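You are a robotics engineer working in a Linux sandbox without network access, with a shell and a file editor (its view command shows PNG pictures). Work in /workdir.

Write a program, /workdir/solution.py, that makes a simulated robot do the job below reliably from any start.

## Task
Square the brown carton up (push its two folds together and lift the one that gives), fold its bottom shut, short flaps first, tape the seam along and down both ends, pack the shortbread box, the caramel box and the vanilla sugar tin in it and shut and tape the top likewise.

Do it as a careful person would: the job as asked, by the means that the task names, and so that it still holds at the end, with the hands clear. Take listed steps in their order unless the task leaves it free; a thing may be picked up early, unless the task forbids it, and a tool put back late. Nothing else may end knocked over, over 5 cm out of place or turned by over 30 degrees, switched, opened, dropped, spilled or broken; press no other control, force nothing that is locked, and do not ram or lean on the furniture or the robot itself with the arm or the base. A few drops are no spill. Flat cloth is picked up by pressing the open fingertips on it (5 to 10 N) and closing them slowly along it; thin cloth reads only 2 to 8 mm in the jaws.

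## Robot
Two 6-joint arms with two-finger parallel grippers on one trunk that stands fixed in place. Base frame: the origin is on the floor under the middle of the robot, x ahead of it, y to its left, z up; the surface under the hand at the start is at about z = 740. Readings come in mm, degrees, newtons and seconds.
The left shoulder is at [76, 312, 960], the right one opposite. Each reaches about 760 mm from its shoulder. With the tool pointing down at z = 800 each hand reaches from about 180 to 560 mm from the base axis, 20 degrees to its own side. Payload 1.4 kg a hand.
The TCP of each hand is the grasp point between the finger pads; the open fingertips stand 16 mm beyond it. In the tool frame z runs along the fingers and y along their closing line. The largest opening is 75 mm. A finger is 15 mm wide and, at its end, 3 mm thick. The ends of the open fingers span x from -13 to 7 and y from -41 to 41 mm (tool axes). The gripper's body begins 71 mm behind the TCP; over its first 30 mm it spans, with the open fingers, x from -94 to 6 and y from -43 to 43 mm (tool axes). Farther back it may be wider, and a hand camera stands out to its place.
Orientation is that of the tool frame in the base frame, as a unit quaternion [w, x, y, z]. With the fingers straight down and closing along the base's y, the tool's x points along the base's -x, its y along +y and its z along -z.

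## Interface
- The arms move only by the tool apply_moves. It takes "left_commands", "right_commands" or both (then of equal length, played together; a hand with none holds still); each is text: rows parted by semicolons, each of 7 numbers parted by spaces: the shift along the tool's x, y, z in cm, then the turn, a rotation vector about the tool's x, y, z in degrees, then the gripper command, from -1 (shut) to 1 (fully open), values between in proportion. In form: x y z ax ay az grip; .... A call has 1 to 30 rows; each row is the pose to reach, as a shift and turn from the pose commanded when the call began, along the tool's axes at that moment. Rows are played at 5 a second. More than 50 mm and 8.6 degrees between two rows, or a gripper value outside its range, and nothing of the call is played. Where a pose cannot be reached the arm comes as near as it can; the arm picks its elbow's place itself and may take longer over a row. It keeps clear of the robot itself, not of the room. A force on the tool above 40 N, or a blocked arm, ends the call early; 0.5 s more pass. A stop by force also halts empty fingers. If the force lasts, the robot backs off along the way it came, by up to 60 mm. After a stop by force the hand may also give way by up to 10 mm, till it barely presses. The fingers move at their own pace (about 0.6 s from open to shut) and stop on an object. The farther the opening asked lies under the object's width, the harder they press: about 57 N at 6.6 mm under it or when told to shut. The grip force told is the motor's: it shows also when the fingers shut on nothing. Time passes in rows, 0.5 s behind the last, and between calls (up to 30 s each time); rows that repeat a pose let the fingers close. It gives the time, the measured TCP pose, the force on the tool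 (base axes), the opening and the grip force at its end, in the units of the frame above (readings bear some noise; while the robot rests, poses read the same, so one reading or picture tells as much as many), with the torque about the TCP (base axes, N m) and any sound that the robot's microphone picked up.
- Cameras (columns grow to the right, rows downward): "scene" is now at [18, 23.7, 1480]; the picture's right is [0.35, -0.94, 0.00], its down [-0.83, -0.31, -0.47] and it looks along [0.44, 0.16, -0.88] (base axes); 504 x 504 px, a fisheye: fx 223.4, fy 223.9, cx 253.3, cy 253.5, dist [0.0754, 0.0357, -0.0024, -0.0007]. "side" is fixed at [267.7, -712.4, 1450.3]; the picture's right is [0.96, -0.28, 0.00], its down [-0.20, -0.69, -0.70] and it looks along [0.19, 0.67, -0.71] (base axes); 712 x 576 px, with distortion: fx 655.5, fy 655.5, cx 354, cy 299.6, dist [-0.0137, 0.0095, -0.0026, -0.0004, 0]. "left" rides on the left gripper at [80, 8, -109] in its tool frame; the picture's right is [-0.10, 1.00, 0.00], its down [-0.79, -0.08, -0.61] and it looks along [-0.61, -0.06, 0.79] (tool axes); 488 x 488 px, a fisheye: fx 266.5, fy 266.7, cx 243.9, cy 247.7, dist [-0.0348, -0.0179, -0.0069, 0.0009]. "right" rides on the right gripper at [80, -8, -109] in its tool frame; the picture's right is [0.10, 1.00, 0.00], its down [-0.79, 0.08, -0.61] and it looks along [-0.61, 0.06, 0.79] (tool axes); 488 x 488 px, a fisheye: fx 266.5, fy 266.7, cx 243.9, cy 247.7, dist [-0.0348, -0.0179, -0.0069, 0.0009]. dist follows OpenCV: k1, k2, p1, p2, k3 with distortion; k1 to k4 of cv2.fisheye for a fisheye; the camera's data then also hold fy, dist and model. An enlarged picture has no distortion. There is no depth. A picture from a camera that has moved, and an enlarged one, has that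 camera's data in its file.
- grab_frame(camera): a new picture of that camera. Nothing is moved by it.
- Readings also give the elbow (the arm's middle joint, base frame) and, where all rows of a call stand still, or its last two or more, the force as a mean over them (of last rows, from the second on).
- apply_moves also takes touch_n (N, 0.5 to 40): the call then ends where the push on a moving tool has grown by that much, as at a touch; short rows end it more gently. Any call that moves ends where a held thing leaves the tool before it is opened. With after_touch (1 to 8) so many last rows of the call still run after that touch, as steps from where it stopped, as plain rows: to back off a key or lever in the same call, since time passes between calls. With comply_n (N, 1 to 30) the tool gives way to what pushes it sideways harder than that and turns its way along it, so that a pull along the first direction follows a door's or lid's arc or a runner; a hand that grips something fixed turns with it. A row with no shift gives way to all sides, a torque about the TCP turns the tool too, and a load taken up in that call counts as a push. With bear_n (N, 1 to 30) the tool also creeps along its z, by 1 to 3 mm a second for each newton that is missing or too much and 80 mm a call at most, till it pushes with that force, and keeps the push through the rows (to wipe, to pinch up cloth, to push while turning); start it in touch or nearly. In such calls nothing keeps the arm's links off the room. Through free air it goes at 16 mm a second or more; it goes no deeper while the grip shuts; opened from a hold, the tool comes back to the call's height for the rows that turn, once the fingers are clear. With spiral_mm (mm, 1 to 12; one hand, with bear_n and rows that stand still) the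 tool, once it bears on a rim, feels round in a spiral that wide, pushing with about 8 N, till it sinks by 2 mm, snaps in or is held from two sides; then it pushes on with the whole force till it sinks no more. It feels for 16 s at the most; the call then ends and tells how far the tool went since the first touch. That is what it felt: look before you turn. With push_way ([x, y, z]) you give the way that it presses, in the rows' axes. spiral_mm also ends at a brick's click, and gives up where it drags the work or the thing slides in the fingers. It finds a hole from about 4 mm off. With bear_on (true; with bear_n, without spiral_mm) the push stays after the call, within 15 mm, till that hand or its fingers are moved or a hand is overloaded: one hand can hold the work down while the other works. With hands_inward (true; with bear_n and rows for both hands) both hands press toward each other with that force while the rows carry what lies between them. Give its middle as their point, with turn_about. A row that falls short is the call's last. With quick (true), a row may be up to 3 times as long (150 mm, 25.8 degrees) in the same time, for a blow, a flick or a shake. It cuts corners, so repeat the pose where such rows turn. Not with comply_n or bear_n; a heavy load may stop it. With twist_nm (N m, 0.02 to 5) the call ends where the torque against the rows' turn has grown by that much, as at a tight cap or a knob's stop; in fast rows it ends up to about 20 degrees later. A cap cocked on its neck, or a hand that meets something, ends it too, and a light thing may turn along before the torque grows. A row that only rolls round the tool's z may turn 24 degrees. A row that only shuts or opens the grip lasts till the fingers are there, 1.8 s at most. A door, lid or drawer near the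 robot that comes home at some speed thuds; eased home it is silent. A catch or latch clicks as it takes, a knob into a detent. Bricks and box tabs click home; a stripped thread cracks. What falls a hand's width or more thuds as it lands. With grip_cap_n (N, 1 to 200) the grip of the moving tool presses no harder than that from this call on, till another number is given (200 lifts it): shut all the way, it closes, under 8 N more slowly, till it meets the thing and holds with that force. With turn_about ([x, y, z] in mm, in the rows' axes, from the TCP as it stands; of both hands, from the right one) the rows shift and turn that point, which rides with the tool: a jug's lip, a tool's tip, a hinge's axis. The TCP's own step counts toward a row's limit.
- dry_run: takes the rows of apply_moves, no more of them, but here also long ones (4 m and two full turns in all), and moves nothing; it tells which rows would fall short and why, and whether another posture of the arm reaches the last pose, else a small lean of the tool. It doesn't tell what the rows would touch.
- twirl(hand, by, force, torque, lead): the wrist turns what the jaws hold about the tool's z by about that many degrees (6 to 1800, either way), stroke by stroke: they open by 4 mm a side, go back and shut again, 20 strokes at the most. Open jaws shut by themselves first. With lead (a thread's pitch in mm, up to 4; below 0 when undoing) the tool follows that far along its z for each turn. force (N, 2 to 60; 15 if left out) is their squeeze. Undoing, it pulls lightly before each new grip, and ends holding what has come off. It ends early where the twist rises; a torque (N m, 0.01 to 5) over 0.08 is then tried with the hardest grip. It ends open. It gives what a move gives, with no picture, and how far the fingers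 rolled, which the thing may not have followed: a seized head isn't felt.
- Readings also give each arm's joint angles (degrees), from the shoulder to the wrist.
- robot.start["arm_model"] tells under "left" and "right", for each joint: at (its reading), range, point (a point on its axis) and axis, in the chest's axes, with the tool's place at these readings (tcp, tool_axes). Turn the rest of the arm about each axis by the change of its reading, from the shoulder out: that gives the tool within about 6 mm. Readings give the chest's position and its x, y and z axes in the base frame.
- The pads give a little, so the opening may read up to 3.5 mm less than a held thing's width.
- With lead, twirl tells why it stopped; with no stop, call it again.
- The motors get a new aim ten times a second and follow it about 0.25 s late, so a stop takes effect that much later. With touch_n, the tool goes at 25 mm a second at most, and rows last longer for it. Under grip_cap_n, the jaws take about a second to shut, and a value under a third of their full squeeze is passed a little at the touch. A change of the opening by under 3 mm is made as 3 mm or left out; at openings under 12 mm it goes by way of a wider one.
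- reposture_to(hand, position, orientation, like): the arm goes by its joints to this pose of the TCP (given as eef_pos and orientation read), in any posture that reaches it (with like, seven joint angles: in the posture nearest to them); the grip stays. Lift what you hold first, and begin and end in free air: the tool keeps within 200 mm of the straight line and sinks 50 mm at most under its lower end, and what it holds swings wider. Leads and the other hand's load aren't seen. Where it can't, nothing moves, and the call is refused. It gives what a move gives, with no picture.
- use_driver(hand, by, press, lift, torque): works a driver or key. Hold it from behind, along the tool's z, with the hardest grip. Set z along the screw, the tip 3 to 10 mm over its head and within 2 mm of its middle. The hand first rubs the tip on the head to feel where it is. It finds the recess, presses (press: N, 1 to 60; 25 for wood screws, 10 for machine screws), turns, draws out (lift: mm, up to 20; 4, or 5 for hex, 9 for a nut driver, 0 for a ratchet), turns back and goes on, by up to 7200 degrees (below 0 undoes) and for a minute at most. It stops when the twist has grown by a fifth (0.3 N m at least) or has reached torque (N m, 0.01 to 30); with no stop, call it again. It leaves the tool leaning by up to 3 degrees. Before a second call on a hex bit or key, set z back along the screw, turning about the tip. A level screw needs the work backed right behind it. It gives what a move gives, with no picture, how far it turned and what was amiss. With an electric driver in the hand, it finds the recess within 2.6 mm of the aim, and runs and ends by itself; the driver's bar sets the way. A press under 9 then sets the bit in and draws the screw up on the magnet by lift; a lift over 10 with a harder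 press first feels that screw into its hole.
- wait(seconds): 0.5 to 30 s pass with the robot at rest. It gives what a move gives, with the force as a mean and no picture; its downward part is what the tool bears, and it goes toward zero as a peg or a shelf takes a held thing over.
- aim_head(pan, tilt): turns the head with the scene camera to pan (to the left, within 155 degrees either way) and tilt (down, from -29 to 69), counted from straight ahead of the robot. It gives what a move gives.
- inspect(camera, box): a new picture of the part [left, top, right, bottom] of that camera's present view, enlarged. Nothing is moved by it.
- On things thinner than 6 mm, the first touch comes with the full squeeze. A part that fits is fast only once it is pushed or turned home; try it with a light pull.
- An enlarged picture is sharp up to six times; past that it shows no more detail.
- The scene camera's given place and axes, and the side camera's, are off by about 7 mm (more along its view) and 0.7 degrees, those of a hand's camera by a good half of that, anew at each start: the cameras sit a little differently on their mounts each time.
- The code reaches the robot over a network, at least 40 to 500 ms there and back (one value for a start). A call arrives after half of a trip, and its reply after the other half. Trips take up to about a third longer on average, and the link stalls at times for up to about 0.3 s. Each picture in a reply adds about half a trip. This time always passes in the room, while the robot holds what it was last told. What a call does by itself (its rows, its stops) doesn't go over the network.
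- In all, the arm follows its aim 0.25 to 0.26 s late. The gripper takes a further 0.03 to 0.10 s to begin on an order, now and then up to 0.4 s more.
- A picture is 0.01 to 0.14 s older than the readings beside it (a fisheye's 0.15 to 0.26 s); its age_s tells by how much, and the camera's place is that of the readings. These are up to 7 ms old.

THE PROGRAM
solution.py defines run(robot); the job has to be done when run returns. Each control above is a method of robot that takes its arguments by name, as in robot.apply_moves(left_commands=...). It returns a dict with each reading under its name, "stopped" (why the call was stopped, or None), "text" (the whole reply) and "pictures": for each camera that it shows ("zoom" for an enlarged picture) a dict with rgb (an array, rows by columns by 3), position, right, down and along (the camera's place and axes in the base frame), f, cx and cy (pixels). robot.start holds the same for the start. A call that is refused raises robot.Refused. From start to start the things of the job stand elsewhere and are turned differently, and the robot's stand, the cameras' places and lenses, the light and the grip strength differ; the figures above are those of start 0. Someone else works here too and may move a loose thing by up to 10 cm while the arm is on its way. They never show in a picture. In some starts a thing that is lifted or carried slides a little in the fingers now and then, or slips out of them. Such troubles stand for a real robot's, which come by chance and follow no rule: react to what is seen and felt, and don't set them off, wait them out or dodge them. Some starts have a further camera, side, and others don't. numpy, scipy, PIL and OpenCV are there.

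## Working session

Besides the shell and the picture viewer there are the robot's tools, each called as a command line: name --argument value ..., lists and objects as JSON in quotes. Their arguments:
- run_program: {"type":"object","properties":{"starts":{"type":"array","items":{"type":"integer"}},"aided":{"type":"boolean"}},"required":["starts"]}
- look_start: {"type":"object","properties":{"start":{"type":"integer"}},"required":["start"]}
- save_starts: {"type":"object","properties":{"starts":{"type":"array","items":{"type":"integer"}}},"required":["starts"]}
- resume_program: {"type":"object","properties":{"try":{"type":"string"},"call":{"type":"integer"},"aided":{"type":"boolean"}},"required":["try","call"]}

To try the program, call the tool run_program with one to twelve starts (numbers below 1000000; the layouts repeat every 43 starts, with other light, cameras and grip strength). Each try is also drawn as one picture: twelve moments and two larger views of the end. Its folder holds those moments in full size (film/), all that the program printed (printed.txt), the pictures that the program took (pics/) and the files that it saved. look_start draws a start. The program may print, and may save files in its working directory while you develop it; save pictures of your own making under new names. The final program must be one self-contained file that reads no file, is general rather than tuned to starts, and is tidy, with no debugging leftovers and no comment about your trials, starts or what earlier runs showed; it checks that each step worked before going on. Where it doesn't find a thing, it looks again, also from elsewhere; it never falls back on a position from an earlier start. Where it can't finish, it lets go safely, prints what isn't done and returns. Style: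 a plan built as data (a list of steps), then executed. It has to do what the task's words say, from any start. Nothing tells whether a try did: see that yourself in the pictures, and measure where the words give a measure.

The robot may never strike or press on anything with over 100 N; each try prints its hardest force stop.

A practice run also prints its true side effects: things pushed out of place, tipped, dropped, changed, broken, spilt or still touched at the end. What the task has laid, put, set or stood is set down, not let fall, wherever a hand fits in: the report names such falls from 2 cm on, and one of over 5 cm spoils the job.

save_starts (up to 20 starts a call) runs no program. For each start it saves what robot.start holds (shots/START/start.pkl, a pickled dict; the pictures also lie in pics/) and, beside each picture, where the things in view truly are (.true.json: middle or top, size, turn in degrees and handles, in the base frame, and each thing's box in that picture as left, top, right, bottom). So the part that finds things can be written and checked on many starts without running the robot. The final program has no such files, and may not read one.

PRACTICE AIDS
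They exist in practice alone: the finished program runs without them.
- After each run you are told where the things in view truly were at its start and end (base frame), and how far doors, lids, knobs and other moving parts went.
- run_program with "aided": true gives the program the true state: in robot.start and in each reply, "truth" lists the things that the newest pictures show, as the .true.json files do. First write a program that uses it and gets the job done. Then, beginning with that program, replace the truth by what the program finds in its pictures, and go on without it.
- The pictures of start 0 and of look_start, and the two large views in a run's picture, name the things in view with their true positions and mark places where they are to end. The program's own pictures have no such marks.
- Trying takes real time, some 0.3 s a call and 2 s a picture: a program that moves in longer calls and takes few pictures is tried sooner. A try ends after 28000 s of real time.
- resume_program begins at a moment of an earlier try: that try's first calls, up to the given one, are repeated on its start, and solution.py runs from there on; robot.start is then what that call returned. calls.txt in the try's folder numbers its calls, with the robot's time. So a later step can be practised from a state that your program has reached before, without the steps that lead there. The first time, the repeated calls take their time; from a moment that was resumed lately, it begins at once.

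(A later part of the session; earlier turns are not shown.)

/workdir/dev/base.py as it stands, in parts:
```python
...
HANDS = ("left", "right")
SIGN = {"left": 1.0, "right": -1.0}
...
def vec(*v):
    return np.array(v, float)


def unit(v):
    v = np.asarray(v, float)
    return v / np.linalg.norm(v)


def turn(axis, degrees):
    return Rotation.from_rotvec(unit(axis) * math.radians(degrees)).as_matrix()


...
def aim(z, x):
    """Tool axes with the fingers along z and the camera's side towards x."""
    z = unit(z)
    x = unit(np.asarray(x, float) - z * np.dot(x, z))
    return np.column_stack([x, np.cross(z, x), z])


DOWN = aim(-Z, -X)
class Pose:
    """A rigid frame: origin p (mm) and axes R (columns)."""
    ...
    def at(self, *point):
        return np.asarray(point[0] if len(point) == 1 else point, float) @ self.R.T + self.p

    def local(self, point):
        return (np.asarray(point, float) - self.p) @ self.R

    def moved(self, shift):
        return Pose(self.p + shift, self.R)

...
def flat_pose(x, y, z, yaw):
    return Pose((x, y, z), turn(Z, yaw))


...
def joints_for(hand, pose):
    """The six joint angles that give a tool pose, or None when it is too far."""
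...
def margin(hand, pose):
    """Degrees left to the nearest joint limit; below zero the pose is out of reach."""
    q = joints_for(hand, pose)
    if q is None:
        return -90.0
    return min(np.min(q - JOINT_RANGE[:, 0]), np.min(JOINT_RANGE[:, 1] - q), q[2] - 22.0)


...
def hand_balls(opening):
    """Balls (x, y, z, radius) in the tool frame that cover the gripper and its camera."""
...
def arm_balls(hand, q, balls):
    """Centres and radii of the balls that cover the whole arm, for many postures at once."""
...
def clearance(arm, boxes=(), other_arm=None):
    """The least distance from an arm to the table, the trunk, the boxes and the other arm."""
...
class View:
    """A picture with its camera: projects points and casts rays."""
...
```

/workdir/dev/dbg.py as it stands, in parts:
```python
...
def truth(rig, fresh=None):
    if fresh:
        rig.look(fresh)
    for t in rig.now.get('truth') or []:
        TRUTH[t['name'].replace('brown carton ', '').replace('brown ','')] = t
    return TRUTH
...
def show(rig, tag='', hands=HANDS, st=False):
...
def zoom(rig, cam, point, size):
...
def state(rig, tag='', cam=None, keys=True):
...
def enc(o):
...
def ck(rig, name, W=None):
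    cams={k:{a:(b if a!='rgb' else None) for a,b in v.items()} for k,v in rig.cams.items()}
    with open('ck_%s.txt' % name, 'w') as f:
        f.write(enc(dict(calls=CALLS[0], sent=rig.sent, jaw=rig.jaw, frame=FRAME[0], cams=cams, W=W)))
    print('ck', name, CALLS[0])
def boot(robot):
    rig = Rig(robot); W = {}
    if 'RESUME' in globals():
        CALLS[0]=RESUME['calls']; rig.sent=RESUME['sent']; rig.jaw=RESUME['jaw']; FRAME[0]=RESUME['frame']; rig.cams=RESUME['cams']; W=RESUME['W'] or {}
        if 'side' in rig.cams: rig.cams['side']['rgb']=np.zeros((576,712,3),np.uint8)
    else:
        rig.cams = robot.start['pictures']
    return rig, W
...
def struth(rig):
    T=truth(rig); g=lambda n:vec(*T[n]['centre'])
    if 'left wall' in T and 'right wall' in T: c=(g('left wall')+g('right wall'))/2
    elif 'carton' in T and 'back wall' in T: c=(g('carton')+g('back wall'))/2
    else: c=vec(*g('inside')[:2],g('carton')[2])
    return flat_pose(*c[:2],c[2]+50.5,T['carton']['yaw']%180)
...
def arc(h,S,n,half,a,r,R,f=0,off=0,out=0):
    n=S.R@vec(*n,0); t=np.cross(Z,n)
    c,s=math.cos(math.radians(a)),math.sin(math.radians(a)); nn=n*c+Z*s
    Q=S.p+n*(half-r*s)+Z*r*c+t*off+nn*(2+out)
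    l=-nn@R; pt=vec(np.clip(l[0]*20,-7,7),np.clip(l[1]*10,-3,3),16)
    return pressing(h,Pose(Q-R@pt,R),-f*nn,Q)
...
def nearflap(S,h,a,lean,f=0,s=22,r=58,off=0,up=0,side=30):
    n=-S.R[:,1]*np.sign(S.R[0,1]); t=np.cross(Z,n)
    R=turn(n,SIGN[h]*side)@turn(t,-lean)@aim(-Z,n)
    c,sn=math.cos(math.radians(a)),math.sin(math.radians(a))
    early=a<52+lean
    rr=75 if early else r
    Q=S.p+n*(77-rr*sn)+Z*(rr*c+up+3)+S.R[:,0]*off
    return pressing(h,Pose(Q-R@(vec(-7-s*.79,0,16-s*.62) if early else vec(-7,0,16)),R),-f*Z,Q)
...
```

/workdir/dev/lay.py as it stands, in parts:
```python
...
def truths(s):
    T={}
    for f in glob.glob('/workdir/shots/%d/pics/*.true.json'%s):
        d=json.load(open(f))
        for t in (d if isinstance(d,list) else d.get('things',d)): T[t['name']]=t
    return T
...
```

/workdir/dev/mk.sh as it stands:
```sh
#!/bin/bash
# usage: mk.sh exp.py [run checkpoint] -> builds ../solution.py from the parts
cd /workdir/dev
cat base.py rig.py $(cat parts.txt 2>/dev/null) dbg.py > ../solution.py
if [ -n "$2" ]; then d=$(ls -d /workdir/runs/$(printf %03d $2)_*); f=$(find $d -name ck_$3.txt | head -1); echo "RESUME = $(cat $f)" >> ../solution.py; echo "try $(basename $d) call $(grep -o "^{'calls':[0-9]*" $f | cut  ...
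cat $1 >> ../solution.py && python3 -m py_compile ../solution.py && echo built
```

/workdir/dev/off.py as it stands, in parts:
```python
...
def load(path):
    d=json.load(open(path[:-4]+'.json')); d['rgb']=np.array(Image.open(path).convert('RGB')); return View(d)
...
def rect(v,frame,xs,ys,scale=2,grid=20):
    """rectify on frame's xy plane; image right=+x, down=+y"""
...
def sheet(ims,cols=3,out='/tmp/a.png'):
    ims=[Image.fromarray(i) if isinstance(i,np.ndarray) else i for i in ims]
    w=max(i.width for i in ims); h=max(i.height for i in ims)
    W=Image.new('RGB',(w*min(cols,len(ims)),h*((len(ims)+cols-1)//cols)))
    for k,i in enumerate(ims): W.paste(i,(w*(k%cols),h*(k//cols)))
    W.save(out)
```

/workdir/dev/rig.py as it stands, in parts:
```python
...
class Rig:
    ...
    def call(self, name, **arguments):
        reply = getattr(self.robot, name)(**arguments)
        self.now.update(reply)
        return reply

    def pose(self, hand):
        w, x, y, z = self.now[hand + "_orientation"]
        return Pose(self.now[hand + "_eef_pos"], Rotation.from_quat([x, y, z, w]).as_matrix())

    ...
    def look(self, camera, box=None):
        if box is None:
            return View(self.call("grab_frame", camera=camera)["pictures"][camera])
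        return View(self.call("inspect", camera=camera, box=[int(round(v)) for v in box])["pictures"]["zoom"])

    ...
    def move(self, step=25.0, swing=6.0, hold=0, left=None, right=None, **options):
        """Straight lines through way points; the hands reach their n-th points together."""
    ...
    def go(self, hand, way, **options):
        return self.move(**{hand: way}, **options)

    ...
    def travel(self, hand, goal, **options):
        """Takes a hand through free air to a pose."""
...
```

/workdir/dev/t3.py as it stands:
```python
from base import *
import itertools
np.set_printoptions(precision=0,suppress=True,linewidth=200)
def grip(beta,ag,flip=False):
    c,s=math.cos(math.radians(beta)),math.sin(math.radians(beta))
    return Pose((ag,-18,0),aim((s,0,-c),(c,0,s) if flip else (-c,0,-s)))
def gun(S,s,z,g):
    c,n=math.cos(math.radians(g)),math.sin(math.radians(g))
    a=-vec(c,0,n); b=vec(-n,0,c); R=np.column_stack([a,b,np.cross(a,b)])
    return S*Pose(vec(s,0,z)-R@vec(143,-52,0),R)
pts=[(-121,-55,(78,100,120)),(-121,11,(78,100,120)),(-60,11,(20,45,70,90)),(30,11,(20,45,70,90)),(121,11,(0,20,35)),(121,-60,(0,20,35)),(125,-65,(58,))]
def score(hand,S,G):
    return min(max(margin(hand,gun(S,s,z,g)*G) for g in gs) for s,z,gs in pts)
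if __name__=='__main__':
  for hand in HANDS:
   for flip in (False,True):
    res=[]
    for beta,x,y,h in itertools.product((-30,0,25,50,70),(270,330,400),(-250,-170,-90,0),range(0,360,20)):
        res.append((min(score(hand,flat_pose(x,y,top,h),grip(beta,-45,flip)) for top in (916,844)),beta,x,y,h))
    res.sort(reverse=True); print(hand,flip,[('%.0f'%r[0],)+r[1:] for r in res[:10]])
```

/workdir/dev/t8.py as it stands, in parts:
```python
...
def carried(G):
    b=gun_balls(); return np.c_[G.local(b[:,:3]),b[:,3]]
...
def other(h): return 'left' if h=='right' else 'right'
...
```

```bash
cd /workdir/dev; cat > t11.py <<'EOF'
from base import *
from t3 import grip,gun
from t8 import carried,other
import itertools,pickle
from multiprocessing import Pool
def sep(A,B):
    return (np.linalg.norm(A[0][:,None,:,None]-B[0][None,:,None],axis=-1)-A[1][:,None]-B[1][None]).min((2,3)).min(1)
def hold1(S,s,pitch,yaw,cam):
    R=S.R@turn(Z,yaw)@turn(Y,90-pitch)@aim(-Z,X*cam); return Pose(S.at(s,0,6)-R@vec(0,0,16),R)
def ev(r):
    (hand,beta,flip,x,y,h),m,gs=r; o=other(hand); G=grip(beta,-48,flip); balls=np.vstack([hand_balls(22),carried(G)]); res=[]
    for top in (916,844):
        S=flat_pose(x,y,top,h); box=[(S.moved(-100*Z),vec(111,77,90))]
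        def best(path,cands):
            q=[joints_for(hand,gun(S,*p)*G) for p in path]
            if any(k is None for k in q): return (-99,None)
            B=arm_balls(hand,np.array(q),balls)
            c=[(k,P,margin(o,P)) for k,P in cands]; c=[k for k in c if k[2]>8]
            if not c: return (-99,None)
            A=arm_balls(o,np.array([joints_for(o,k[1]) for k in c]),hand_balls(24))
            d=np.minimum(sep(A,B),clearance((A[0][:,6:],A[1][6:]),box)+40); i=d.argmax(); return d[i],c[i][0]
        a=best([(-135,-55,gs[0]),(-122,11,max(gs[1],95)),(-70,16,95)],[(k,hold1(S,*k)) for k in itertools.product((30,85),(35,50,65,80,100,120),(-45,-25,0,25,45),(1,-1))])
        c=[]
        for s,t,lean,az,ro in itertools.product((-85,0),(-50,50),(15,40,60),range(0,360,45),range(0,360,60)):
            R=S.R@turn(Z,az)@turn(Y,lean)@turn(Z,ro)@DOWN; c.append(((s,t,lean,az,ro),Pose(S.at(s,t,6)-R@vec(0,0,16),R)))
        b=best([(115,16,35),(122,-55,35),(122,-55,57)],c)
        res+=[a,b]
    return r[0],m,res
if __name__=='__main__':
    R=[r for r in pickle.load(open('/tmp/R.pkl','rb')) if r[1]>12]
    O=Pool().map(ev,R,5); O.sort(key=lambda o:-min(k[0] for k in o[2])); pickle.dump(O,open('/tmp/O.pkl','wb'))
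    for hand in HANDS:
      for a,m,res in [o for o in O if o[0][0]==hand][:14]: print(a,round(m),[(round(d),k) for d,k in res])
EOF
time python3 t11.py
```

```text
('left', 0, True, 380, -20, 15) 13 [(33, (85, 120, 45, -1)), (63, (0, 50, 60, 225, 240)), (50, (30, 80, -45, -1)), (63, (-85, -50, 60, 180, 240))]
('left', 0, True, 380, -75, 15) 18 [(17, (85, 120, 45, -1)), (63, (-85, -50, 60, 225, 240)), (38, (30, 80, -45, -1)), (63, (-85, -50, 60, 135, 240))]
('left', 0, True, 380, 35, 30) 14 [(9, (85, 120, 45, -1)), (63, (0, 50, 60, 225, 240)), (11, (85, 120, 45, -1)), (63, (0, 50, 60, 180, 240))]
('left', 0, True, 380, -130, 15) 16 [(0, (85, 120, 45, -1)), (63, (-85, -50, 60, 135, 240)), (16, (85, 120, 45, -1)), (63, (-85, 50, 60, 135, 300))]
('left', 0, True, 430, 35, 30) 17 [(-7, (30, 120, 45, -1)), (63, (-85, -50, 60, 225, 240)), (0, (85, 120, 45, -1)), (63, (-85, -50, 60, 225, 240))]
('left', 0, True, 430, -20, 30) 20 [(-13, (85, 120, 45, -1)), (63, (-85, -50, 60, 225, 240)), (-14, (85, 120, 45, -1)), (63, (-85, -50, 60, 270, 300))]
('left', 0, True, 380, -75, 30) 23 [(-19, (30, 120, 45, -1)), (63, (0, 50, 60, 135, 300)), (-4, (85, 120, 45, -1)), (63, (-85, -50, 60, 270, 300))]
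('left', -15, True, 480, -185, 30) 13 [(-22, (85, 120, 0, -1)), (63, (-85, -50, 60, 180, 240)), (-6, (85, 120, -25, -1)), (63, (0, 50, 60, 135, 300))]
('left', 0, True, 480, -20, 30) 17 [(-23, (30, 120, 45, -1)), (63, (-85, -50, 60, 225, 240)), (-19, (30, 120, 45, -1)), (63, (-85, -50, 60, 225, 240))]
('left', 0, True, 480, 35, 30) 18 [(-23, (30, 120, 25, -1)), (63, (-85, -50, 60, 180, 240)), (-13, (30, 120, 45, -1)), (63, (0, -50, 60, 180, 240))]
('left', 0, True, 380, 35, 45) 20 [(-27, (30, 120, 45, -1)), (63, (-85, 50, 60, 180, 300)), (-23, (30, 120, 45, -1)), (63, (0, 50, 60, 135, 300))]
('left', 0, True, 430, -185, 30) 28 [(-28, (85, 120, 0, -1)), (63, (-85, -50, 60, 135, 240)), (-5, (30, 100, -45, -1)), (63, (-85, 50, 60, 135, 300))]
('left', 0, True, 430, -75, 30) 24 [(-29, (30, 120, 45, -1)), (63, (0, -50, 60, 180, 240)), (-20, (30, 120, 45, -1)), (63, (-85, -50, 60, 135, 240))]
('left', 0, True, 430, -130, 30) 29 [(-30, (85, 120, -25, -1)), (63, (-85, -50, 60, 135, 240)), (-13, (30, 100, 45, -1)), (63, (-85, 50, 60, 225, 240))]
('right', 15, True, 480, -75, 150) 21 [(55, (85, 65, -45, 1)), (53, (-85, -50, 60, 315, 180)), (55, (85, 80, 0, 1)), (52, (-85, -50, 60, 315, 180))]
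('right', 15, True, 480, -20, 150) 30 [(55, (85, 80, -45, 1)), (46, (-85, -50, 60, 315, 300)), (55, (85, 80, 0, 1)), (46, (-85, -50, 40, 315, 300))]
('right', 15, True, 430, -185, 135) 15 [(55, (85, 65, -45, 1)), (40, (0, -50, 60, 315, 240)), (55, (85, 65, 0, 1)), (40, (0, -50, 60, 315, 240))]
('right', 15, True, 430, -130, 135) 24 [(55, (85, 65, -25, 1)), (40, (0, -50, 60, 315, 240)), (55, (85, 80, -45, 1)), (40, (0, -50, 60, 315, 240))]
('right', 30, True, 430, -185, 135) 30 [(55, (85, 65, -45, 1)), (40, (0, -50, 60, 315, 240)), (55, (85, 65, 0, 1)), (40, (0, -50, 60, 315, 240))]
('right', 30, True, 480, -130, 135) 24 [(55, (85, 65, 25, 1)), (34, (0, -50, 60, 315, 240)), (55, (30, 65, 0, 1)), (34, (0, -50, 60, 315, 180))]
('right', 15, True, 480, -130, 135) 29 [(55, (85, 65, 25, 1)), (34, (0, -50, 60, 315, 240)), (55, (30, 65, 0, 1)), (34, (0, -50, 60, 315, 180))]
('right', 15, True, 480, -185, 135) 18 [(54, (30, 50, -25, 1)), (34, (0, -50, 60, 315, 180)), (55, (85, 65, -45, 1)), (34, (0, -50, 60, 315, 180))]
('right', 15, True, 480, 35, 150) 28 [(55, (85, 80, -25, 1)), (29, (0, -50, 60, 315, 180)), (55, (85, 80, -45, 1)), (34, (0, -50, 60, 315, 180))]
('right', 0, True, 480, 35, 150) 12 [(55, (85, 80, -25, 1)), (29, (0, -50, 60, 315, 180)), (55, (85, 80, -45, 1)), (34, (0, -50, 60, 315, 180))]
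('right', 30, True, 380, -240, 120) 22 [(55, (85, 65, 25, 1)), (17, (0, -50, 60, 315, 180)), (55, (85, 65, -25, 1)), (27, (0, -50, 60, 315, 180))]
('right', 0, True, 430, 145, 165) 15 [(55, (85, 80, 0, 1)), (17, (-85, -50, 60, 315, 300)), (55, (85, 80, -25, 1)), (18, (0, -50, 60, 270, 60))]
('right', 30, True, 480, -75, 135) 29 [(55, (85, 65, -25, 1)), (13, (0, -50, 60, 315, 300)), (55, (85, 80, 25, 1)), (29, (0, -50, 60, 315, 180))]
('right', 15, True, 480, -75, 135) 36 [(55, (85, 65, -25, 1)), (13, (0, -50, 60, 315, 300)), (55, (85, 80, 25, 1)), (34, (0, -50, 60, 315, 180))]
real	0m25.789s
user	0m49.138s
sys	0m1.686s
```

```bash
cd /workdir/dev; python3 lay.py; cat > t.py <<'EOF'
from off import *
import pickle
F=Pose((0,0,740),aim(-Z,-Y))
ims=[]
for s in range(20):
    st=pickle.load(open('/workdir/shots/%d/start.pkl'%s,'rb'))
    im=rect(View(st['pictures']['scene']),F,(-550,650),(-850,-150),0.4,100); ImageDraw.Draw(im).text((200,12),'#%d'%s,fill=(255,0,0)); ims.append(im)
sheet(ims,4)
EOF
python3 t.py
```

```text
0 c(430 -99) y-2 goods y>184
1 c(507 -4) y-9 | sweet x-260..71 y163..396 | tape  x-170..212 y-568..-310 | red t x-155..175 y-545..-335 goods y>221
2 c(352 -149) y-2 | sweet x-83..223 y137..312 | red t x-156..163 y-441..-285 goods y>157
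3 c(449 -110) y-6 | sweet x-147..181 y186..410 goods y>215
4 c(493 -157) y11 goods y>137
5 c(456 -8) y5 | sweet x-50..141 y158..471 goods y>175
6 c(470 -106) y8 | sweet x-129..71 y153..471 goods y>169
7 c(426 -4) y-6 goods y>188
8 c(486 -108) y8 goods y>146
9 c(302 -102) y13 | sweet x22..364 y132..409 goods y>189
10 c(485 -54) y-3 | sweet x-135..75 y136..458 goods y>152
11 c(506 -106) y-9 goods y>167
12 c(398 -155) y0 | sweet x-172..114 y128..470 goods y>171
13 c(491 -152) y6 goods y>224
14 c(395 -8) y-12 | sweet x-144..185 y164..493 | tape  x-94..279 y-495..-259 | red t x-84..244 y-472..-281 goods y>216
15 c(353 -156) y-2 goods y>203
16 c(498 -105) y0 goods y>189
17 c(450 -98) y-15 | sweet x-97..217 y175..366 goods y>210
18 c(425 -105) y-9 goods y>179
19 c(483 -49) y-26 | sweet x-232..102 y186..429 goods y>217
```

View /tmp/a.png

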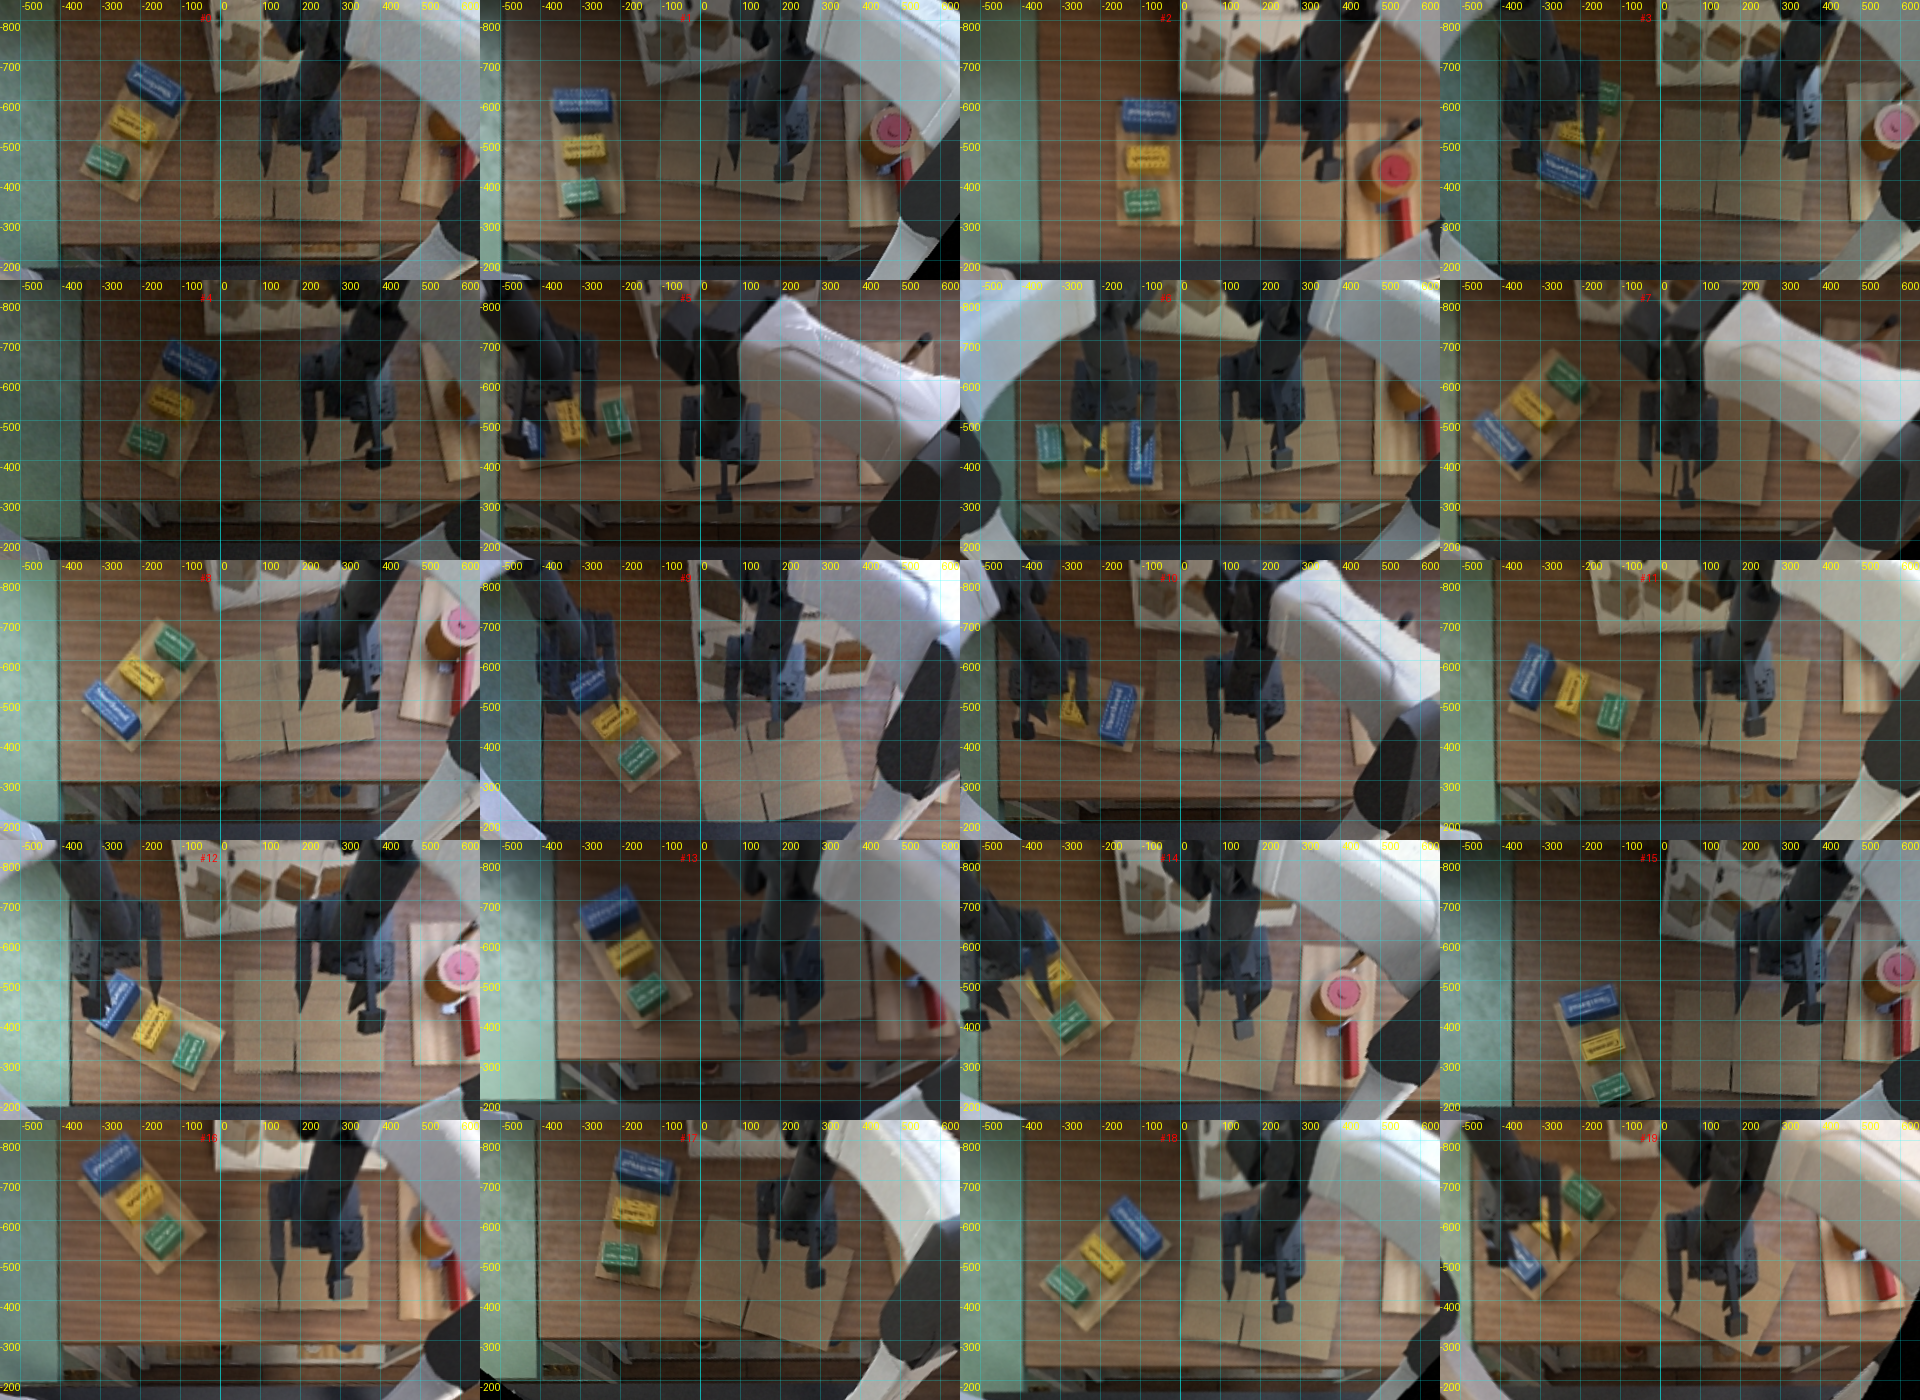

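```bash
cd /workdir/dev; cat > e.py <<'EOF'
def run(robot):
    rig,W=boot(robot); rig.look('scene'); S=struth(rig); rig.boxes['carton']=(S.moved(-50*Z),vec(112,79,127))
    def RS(h,l=35):
        n=S.R[:,0]*SIGN[h]; return turn(Y,-10)@turn(np.cross(Z,n),l)@aim(-Z,n)
    def sf(h,a,f=0,r=55,out=0,l=35): return arc(h,S,(SIGN[h],0),110,a,r,RS(h,l),f,out=out)
    K=('lb','rb')
    for h in HANDS: rig.travel(h,sf(h,10,r=90))
    rig.move(**{h:[sf(h,35,r=50)] for h in HANDS},step=12)
    for wait in (0,0,20,30):
        rig.move(**{h:[sf(h,a,f,50,l=l) for a,f,l in ((65,2.5,35),(90,5,35),(110,5.5,30),(122,5.5,27))] for h in HANDS},step=7); state(rig,'bent',keys=K)
        if wait: rig.call('wait',seconds=wait); rig.look('scene'); state(rig,'held',keys=K)
        rig.move(**{h:[sf(h,100,0,50,l=30),sf(h,70,0,50),sf(h,40,0,50)] for h in HANDS},step=12); state(rig,'back',keys=K)
    rig.move(**{h:[sf(h,0,0,70,out=25)] for h in HANDS},step=12)
    rig.travel('right',Pose((300,-300,1000),DOWN)); rig.look('scene'); S=struth(rig); state(rig)
    ck(rig,'seventy',dict(S=S))
    h='left'
    rig.travel(h,nearflap(S,h,0,5,up=22))
    for a,l,f in ((3,5,1),(20,10,7),(45,18,8),(68,20,8),(90,20,10)):
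        rig.go(h,nearflap(S,h,a,l,f),step=6); show(rig,str(a),[h],st=True)
        if a==45 and truth(rig)['front bottom flap']['now']<12: break
EOF
./mk.sh e.py 34 half
```

```text
try 034_start14 call 63
built
```

resume_program --try "034_start14" --call 63 --aided true

```text
start 14: the program ran to its end; ended at 245 s after 25 calls; force stops 0; side effects: parcel back bottom is still touched; parcel front bottom is still touched; picture: runs/051_start14/film.png
truly, at the start (base frame, mm): brown carton middle [395.0, -8.0, 742.0], turned -102.0 degrees; shortbread box middle [574.0, 362.0, 769.0], turned 119.0 degrees; brown carton inside top [352.0, 1.0, 818.0], turned -102.0 degrees; caramel box middle [483.0, 309.0, 766.0], turned 123.0 degrees; vanilla sugar tin middle [387.0, 264.0, 768.0], turned 127.0 degrees; brown carton back bottom flap middle [277.0, -137.0, 751.0], turned to 0.0 degrees (shut 90.0, open 0.0); brown carton front bottom flap middle [308.0, 10.0, 742.0], turned to 0.0 degrees (shut 90.0, open 0.0); brown carton left bottom flap middle [320.0, 44.0, 748.0], turned to 0.0 degrees (shut 90.0, open 0.0); brown carton back wall middle [364.0, -155.0, 751.0], turned to 178.0 degrees (shut 90.0, open 0.0); brown carton left wall middle [403.0, 26.0, 748.0], turned to 2.0 degrees (shut 90.0, open 0.0); brown carton back top flap middle [451.0, -173.0, 751.0], turned to 0.0 degrees (shut 90.0, open 0.0); sweets board middle [483.0, 309.0, 744.0], turned 123.0 degrees; brown carton front top flap middle [482.0, -27.0, 742.0], turned to 0.0 degrees (shut 90.0, open 0.0); brown carton left top flap middle [486.0, 8.0, 748.0], turned to 0.0 degrees (shut 90.0, open 0.0); red tape gun middle [395.0, -393.0, 778.0], turned 1.0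 degrees; tape board middle [407.0, -396.0, 744.0], turned -94.0 degrees
truly, at the end (base frame, mm): brown carton middle [291.0, -19.0, 866.0], turned -89.0 degrees; shortbread box middle [574.0, 362.0, 769.0], turned 119.0 degrees; brown carton inside top [367.0, -18.0, 911.0], turned -89.0 degrees; caramel box middle [483.0, 309.0, 766.0], turned 123.0 degrees; vanilla sugar tin middle [387.0, 264.0, 768.0], turned 127.0 degrees; brown carton front bottom flap middle [328.0, -18.0, 924.0], turned to 78.8 degrees (shut 90.0, open 0.0); brown carton left bottom flap middle [367.0, 56.0, 914.0], turned to 89.0 degrees (shut 90.0, open 0.0); brown carton right bottom flap middle [368.0, -92.0, 913.0], turned to 90.0 degrees (shut 90.0, open 0.0); brown carton back bottom flap middle [446.0, -17.0, 955.0], turned to -2.1 degrees (shut 90.0, open 0.0); brown carton left wall middle [366.0, 94.0, 866.0], turned to 89.9 degrees (shut 90.0, open 0.0); brown carton back wall middle [444.0, -17.0, 866.0], turned to 90.1 degrees (shut 90.0, open 0.0); brown carton right wall middle [369.0, -130.0, 866.0], turned to 89.9 degrees (shut 90.0, open 0.0); brown carton front top flap middle [289.0, -19.0, 778.0], turned to -1.6 degrees (shut 90.0, open 0.0); brown carton left top flap middle [366.0, 94.0, 781.0], turned to -0.0 degrees (shut 90.0, open 0.0); brown carton back top flap middle [441.0, -17.0, 778.0], turned to 5.4 degrees (shut 90.0, open 0.0); brown carton right top flap middle [369.0, -130.0, 781.0], turned to -0.0 degrees (shut 90.0, open 0.0)
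truly, parts that move: brown carton back bottom flap turns from 90 (shut) to 0 (open) degrees: 0 at the start, -12.3 to 0 on the way, -2.1 at the end; brown carton front bottom flap turns from 90 (shut) to 0 (open) degrees: 0 at the start, -1.4 to 78.8 on the way, 78.8 at the end; brown carton left bottom flap turns from 90 (shut) to 0 (open) degrees: 0 at the start, 0 to 140.1 on the way, 89 at the end; brown carton back wall turns from 90 (shut) to 0 (open) degrees: 178 at the start, 45 to 178 on the way, 90.1 at the end; brown carton left wall turns from 90 (shut) to 0 (open) degrees: 2 at the start, 2 to 135 on the way, 89.9 at the end; brown carton back top flap turns from 90 (shut) to 0 (open) degrees: 0 at the start, 0 to 5.4 on the way, 5.4 at the end; brown carton front top flap turns from 90 (shut) to 0 (open) degrees: 0 at the start, -3.2 to 1.5 on the way, -1.6 at the end; brown carton left top flap turns from 90 (shut) to 0 (open) degrees: 0 at the start, 0 to 0 on the way, -0 at the end
 <bent> c(272 -17 866) y-86 t90 lb=132 rb=143 
 <back> c(272 -19 866) y-87 t90 lb=68 rb=75 
 <bent> c(272 -19 866) y-87 t90 lb=135 rb=144 
 <back> c(273 -20 866) y-87 t90 lb=73 rb=80 
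 <bent> c(272 -20 866) y-87 t90 lb=137 rb=146 
 <held> c(272 -20 866) y-87 t90 lb=138 rb=146 
 <back> c(272 -20 866) y-87 t90 lb=84 rb=92 
 <bent> c(272 -20 866) y-87 t90 lb=140 rb=148 
 <held> c(272 -20 866) y-87 t90 lb=140 rb=148 
 <back> c(273 -21 866) y-87 t90 lb=85 rb=90 
 <> c(273 -21 866) y-87 t90 bb=-1 fb=-1 lb=85 rb=90 lw=87 
ck seventy 82
3       L(248 -29 984) d(-3 0 3) F(-1 1 -0) <> c(273 -21 866) y-87 t90 bb=-1 fb=-1 lb=85 rb=90 lw=87 
20      L(261 -25 982) d(-9 -10 24) F(-3 -0 5) dr(-5 1 -0) <> c(275 -21 866) y-87 t90 bb=-1 fb=6 lb=85 rb=90 bt=2 lw=88 
45      L(280 -23 979) d(-20 -9 40) F(-3 2 11) dr(-6 4 0) <> c(280 -21 866) y-88 t90 bb=-1 fb=20 lb=85 rb=90 bt=5 ft=-3 lw=89 
68      L(313 -23 946) d(-4 -10 32) F(-2 2 7) dr(-6 0 1) <> c(274 -22 866) y-88 t90 bb=-7 fb=60 lb=88 rb=90 ft=1 lw=90 
90      L(316 -18 922) d(-14 -14 39) F(-1 1 9) dr(-6 3 1) <> c(291 -19 866) y-89 t90 bb=-2 fb=79 lb=89 rb=90 bt=5 ft=-2 lw=90
```

```bash
cd /workdir/dev; cat > e.py <<'EOF'
def run(robot):
    rig,W=boot(robot)
    rig.call('aim_head', pan=0, tilt=50); v=rig.look('scene'); c=v.pose.p
    rig.travel('right',Pose((250,-400,1000),DOWN))
    p=vec(400,60,1050); d=unit(p-c)
    for nm,o in (('y',60),('x',60),('x',0)):
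        rig.grip(o,'left')
        best=None
        for az in range(0,360,10):
            z=turn(d,az)@unit(np.cross(d,Z))
            for sg in (1,-1):
                P=Pose(p+60*z,aim(z,np.cross(d,z)*sg if nm=='y' else d*sg))
                m=margin('left',P)
                if best is None or m>best[0]: best=(m,P)
        print(best); rig.travel('left',best[1]); P=rig.pose('left')
        zoom(rig,'scene',P.at(-10,0,-60),290); print('POSE',enc(P))
EOF
./mk.sh e.py
```

```text
built
```

run_program --starts '[8]' --aided true

```text
start 8: the program ran to its end; ended at 17 s after 13 calls; force stops 0; side effects: none; picture: runs/052_start8/film.png
truly, at the start (base frame, mm): brown carton middle [486.0, -108.0, 742.0], turned -82.0 degrees; shortbread box middle [455.0, 255.0, 769.0], turned -134.0 degrees; brown carton inside top [442.0, -114.0, 818.0], turned -82.0 degrees; caramel box middle [533.0, 184.0, 766.0], turned -130.0 degrees; vanilla sugar tin middle [604.0, 106.0, 768.0], turned -126.0 degrees; brown carton front bottom flap middle [398.0, -120.0, 742.0], turned to 0.0 degrees (shut 90.0, open 0.0); brown carton back bottom flap middle [419.0, -268.0, 751.0], turned to 0.0 degrees (shut 90.0, open 0.0); brown carton left bottom flap middle [398.0, -85.0, 748.0], turned to 0.0 degrees (shut 90.0, open 0.0); brown carton right bottom flap middle [427.0, -303.0, 744.0], turned to -0.0 degrees (shut 90.0, open 0.0); brown carton left wall middle [482.0, -73.0, 748.0], turned to 2.0 degrees (shut 90.0, open 0.0); brown carton back wall middle [507.0, -256.0, 751.0], turned to 178.0 degrees (shut 90.0, open 0.0); brown carton right wall middle [512.0, -291.0, 744.0], turned to 2.0 degrees (shut 90.0, open 0.0); brown carton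 front top flap middle [574.0, -96.0, 742.0], turned to 0.0 degrees (shut 90.0, open 0.0); brown carton left top flap middle [566.0, -62.0, 748.0], turned to 0.0 degrees (shut 90.0, open 0.0); brown carton back top flap middle [595.0, -244.0, 751.0], turned to 0.0 degrees (shut 90.0, open 0.0); brown carton right top flap middle [596.0, -280.0, 744.0], turned to -0.0 degrees (shut 90.0, open 0.0)
truly, at the end (base frame, mm): brown carton middle [486.0, -108.0, 742.0], turned -82.0 degrees; shortbread box middle [455.0, 255.0, 769.0], turned -134.0 degrees; brown carton inside top [442.0, -114.0, 818.0], turned -82.0 degrees; caramel box middle [533.0, 184.0, 766.0], turned -130.0 degrees; vanilla sugar tin middle [604.0, 106.0, 768.0], turned -126.0 degrees; brown carton left bottom flap middle [398.0, -85.0, 748.0], turned to 0.0 degrees (shut 90.0, open 0.0); brown carton left wall middle [482.0, -73.0, 748.0], turned to 2.0 degrees (shut 90.0, open 0.0); brown carton right bottom flap middle [427.0, -303.0, 744.0], turned to -0.0 degrees (shut 90.0, open 0.0); brown carton back bottom flap middle [419.0, -268.0, 751.0], turned to 0.0 degrees (shut 90.0, open 0.0); brown carton front bottom flap middle [398.0, -120.0, 742.0], turned to 0.0 degrees (shut 90.0, open 0.0); brown carton left top flap middle [566.0, -62.0, 748.0], turned to 0.0 degrees (shut 90.0, open 0.0); brown carton front top flap middle [574.0, -96.0, 742.0], turned to 0.0 degrees (shut 90.0, open 0.0); sweets board middle [533.0, 184.0, 744.0], turned -130.0 degrees; brown carton right wall middle [512.0, -291.0, 744.0], turned to 2.0 degrees (shut 90.0, open 0.0); brown carton back wall middle [507.0, -256.0, 751.0], turned to 178.0 degrees (shut 90.0, open 0.0); brown carton back top flap middle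 [595.0, -244.0, 751.0], turned to 0.0 degrees (shut 90.0, open 0.0)
truly, parts that move: brown carton front bottom flap turns from 90 (shut) to 0 (open) degrees: 0 at the start, 0 to 0 on the way, 0 at the end; brown carton back bottom flap turns from 90 (shut) to 0 (open) degrees: 0 at the start, 0 to 0 on the way, 0 at the end; brown carton left bottom flap turns from 90 (shut) to 0 (open) degrees: 0 at the start, 0 to 0 on the way, 0 at the end; brown carton right bottom flap turns from 90 (shut) to 0 (open) degrees: -0 at the start, -0 to -0 on the way, -0 at the end; brown carton left wall turns from 90 (shut) to 0 (open) degrees: 2 at the start, 2 to 2 on the way, 2 at the end; brown carton back wall turns from 90 (shut) to 0 (open) degrees: 178 at the start, 178 to 178 on the way, 178 at the end; brown carton right wall turns from 90 (shut) to 0 (open) degrees: 2 at the start, 2 to 2 on the way, 2 at the end; brown carton front top flap turns from 90 (shut) to 0 (open) degrees: 0 at the start, 0 to 0 on the way, 0 at the end
(np.float64(27.363299168003955), [409.8 0.8 1050.0 | x -0.76 -0.13 -0.64 | z 0.16 -0.99 0.00])
POSE Pose([413.9, 1.7, 1048.3],[[-0.7567312295669366, 0.6305402274610379, 0.17255975125009623], [-0.1293823330398201, 0.11428522882532449, -0.9849868518764686], [-0.6407948642859784, -0.7676964947332545, -0.004902436025958579]])
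(np.float64(32.702694654693886), [409.8 0.8 1050.0 | x 0.63 0.10 -0.77 | z 0.16 -0.99 0.00])
POSE Pose([410.7, 0.2, 1050.0],[[0.623744888896881, 0.7650555890218551, 0.16010077851603444], [0.10207920623931699, 0.12334279380663682, -0.9870999903097583], [-0.7749336418226846, 0.6320415341750859, -0.0011618300371525336]])
(np.float64(32.702694654693886), [409.8 0.8 1050.0 | x 0.63 0.10 -0.77 | z 0.16 -0.99 0.00])
POSE Pose([409.9, 1.0, 1050.2],[[0.625706767060179, 0.7634314497213939, 0.16019819983816747], [0.10229856201096427, 0.12328578044186883, -0.9870844039651969], [-0.7733214376089592, 0.6340134367007768, -0.0009571923956715467]])
```

```bash
cd /workdir/dev; cat > t.py <<'EOF'
from off import *
d=sorted(glob.glob('/workdir/runs/*'))[-1]
Ps=[eval(l[5:]) for l in open(d+'/printed.txt') if l.startswith('POSE')]
vs=[load(f) for f in sorted(glob.glob(d+'/pics/*zoom.png'))]
ims=[]
for k,(P,v) in enumerate(zip(Ps,vs)):
    v.rgb=(255*(v.rgb/255.)**0.6).astype(np.uint8)
    s=P.local(v.pose.p); print(s)
    F=P*(Pose((0,np.sign(s[1])*35,0),np.column_stack([X,Z,-Y])) if k==0 else Pose((-20,0,0),np.column_stack([Y,Z,X])))
    ims.append(rect(v,F,(-120,120) if k==0 else (-90,90),(-190,40),3,20))
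sheet(ims,3)
EOF
python3 t.py
```

```text
[  -0.8 -581.8  -65.7]
[-579.    -4.7  -60.3]
[-578.5   -2.8  -59.3]
```

View /tmp/a.png

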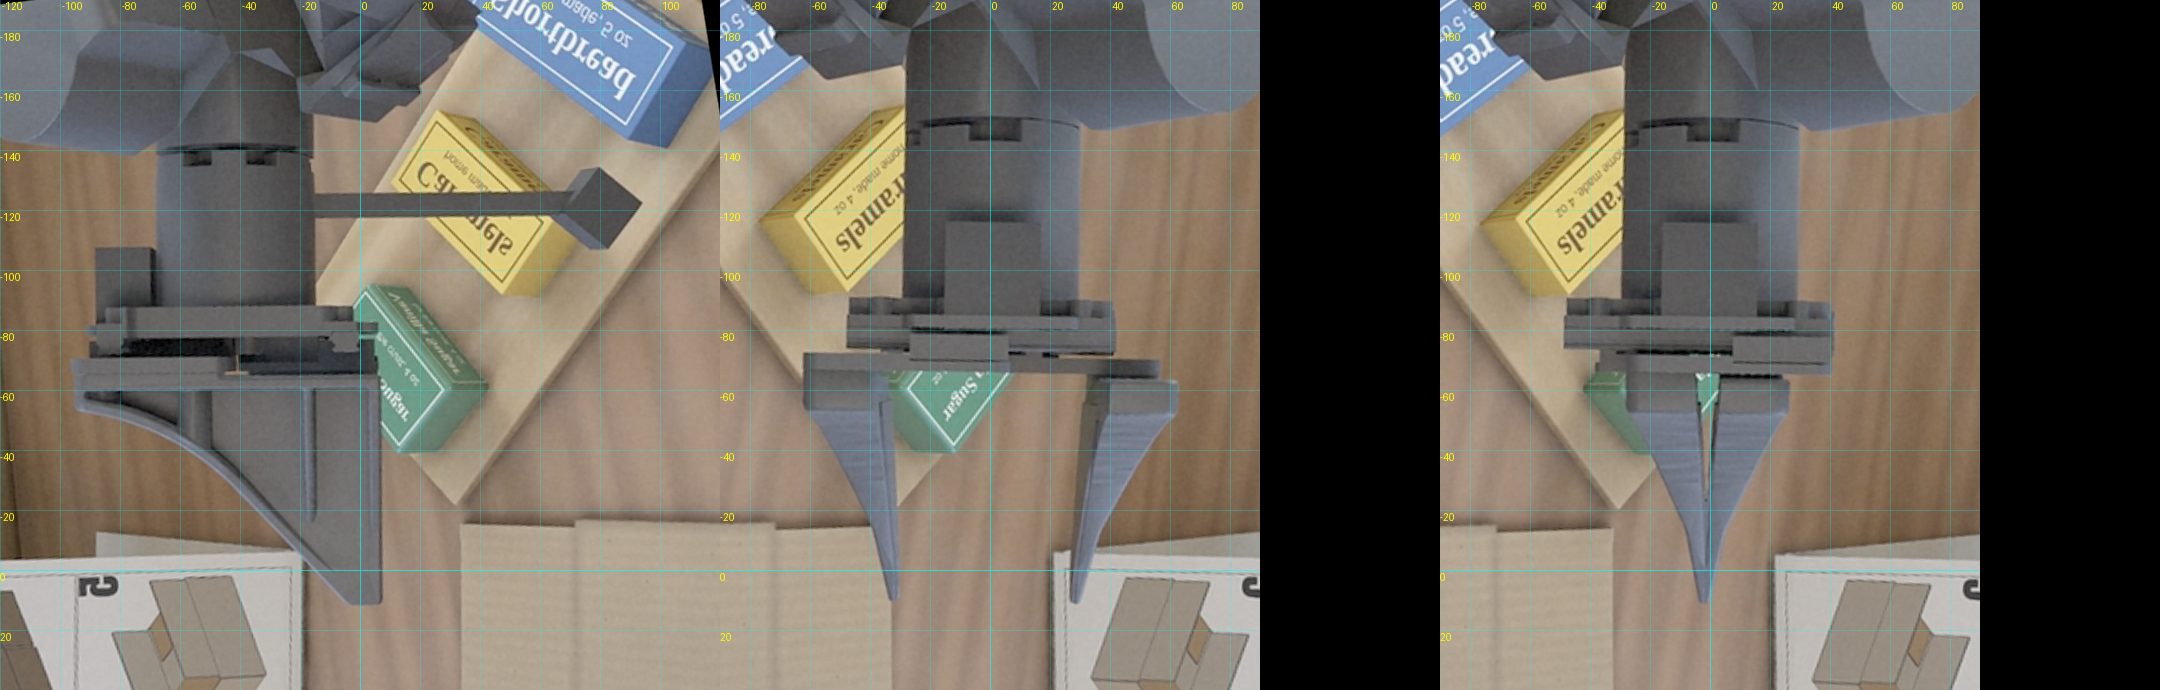

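```bash
cd /workdir/dev; python3 - <<'EOF'
from lay import *
T=truths(14); T.update(truths(1))
for k,t in T.items(): print(k,{a:b for a,b in t.items() if a not in('name','box','centre')})
EOF
```

```text
brown carton {'size': [220.0, 101.0, 4.0], 'yaw': -99.0, 'tilt': 0, 'foot_top_z': [740.0, 743.0]}
shortbread box {'size': [130.0, 55.0, 40.0], 'yaw': 90.0, 'tilt': 0, 'foot_top_z': [749.0, 789.0]}
brown carton inside {'top': [463.0, 3.0, 818.0], 'size': [208.0, 138.0], 'yaw': -99.0}
caramel box {'size': [100.0, 50.0, 35.0], 'yaw': 95.0, 'tilt': 0, 'foot_top_z': [749.0, 784.0]}
vanilla sugar tin {'size': [85.0, 55.0, 38.0], 'yaw': 99.0, 'tilt': 0, 'foot_top_z': [749.0, 787.0]}
brown carton back bottom flap {'handles': [[362.0, -170.0, 751.0]], 'moves': 'turns', 'axis': [-0.15, -0.99, 0.0], 'pivot': [435.0, -145.0, 751.0], 'now': 0.0, 'shut_open': [90.0, 0.0]}
brown carton front bottom flap {'handles': [[395.0, 49.0, 742.0]], 'moves': 'turns', 'axis': [0.15, 0.99, 0.0], 'pivot': [457.0, 3.0, 742.0], 'now': 0.0, 'shut_open': [90.0, 0.0]}
brown carton left bottom flap {'handles': [[395.0, 24.0, 749.0]], 'moves': 'turns', 'axis': [-0.15, -0.99, 0.03], 'pivot': [466.0, 38.0, 748.0], 'now': 0.0, 'shut_open': [90.0, 0.0]}
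brown carton back wall {'moves': 'turns', 'axis': [-0.99, 0.15, 0.0], 'pivot': [468.0, -261.0, 749.0], 'now': 178.0, 'shut_open': [90.0, 0.0]}
brown carton left wall {'moves': 'turns', 'axis': [-0.99, 0.15, 0.0], 'pivot': [501.0, -44.0, 749.0], 'now': 2.0, 'shut_open': [90.0, 0.0]}
brown carton back top flap {'handles': [[602.0, -170.0, 751.0]], 'moves': 'turns', 'axis': [0.15, 0.99, 0.0], 'pivot': [535.0, -160.0, 751.0], 'now': 0.0, 'shut_open': [90.0, 0.0]}
sweets board {'size': [165.0, 300.0, 9.0], 'yaw': 95.0, 'tilt': 0, 'foot_top_z': [740.0, 749.0]}
brown carton front top flap {'handles': [[624.0, -22.0, 742.0]], 'moves': 'turns', 'axis': [-0.15, -0.99, 0.0], 'pivot': [557.0, -12.0, 742.0], 'now': 0.0, 'shut_open': [90.0, 0.0]}
brown carton left top flap {'handles': [[626.0, 14.0, 748.0]], 'moves': 'turns', 'axis': [0.15, 0.99, -0.03], 'pivot': [558.0, 24.0, 748.0], 'now': 0.0, 'shut_open': [90.0, 0.0]}
red tape gun {'size': [307.0, 125.0, 58.0], 'yaw': 8.0, 'tilt': 0, 'foot_top_z': [749.0, 807.0], 'handles': [[358.0, -470.0, 778.0]]}
tape board {'size': [190.0, 350.0, 9.0], 'yaw': -87.0, 'tilt': 0, 'foot_top_z': [740.0, 749.0]}
```

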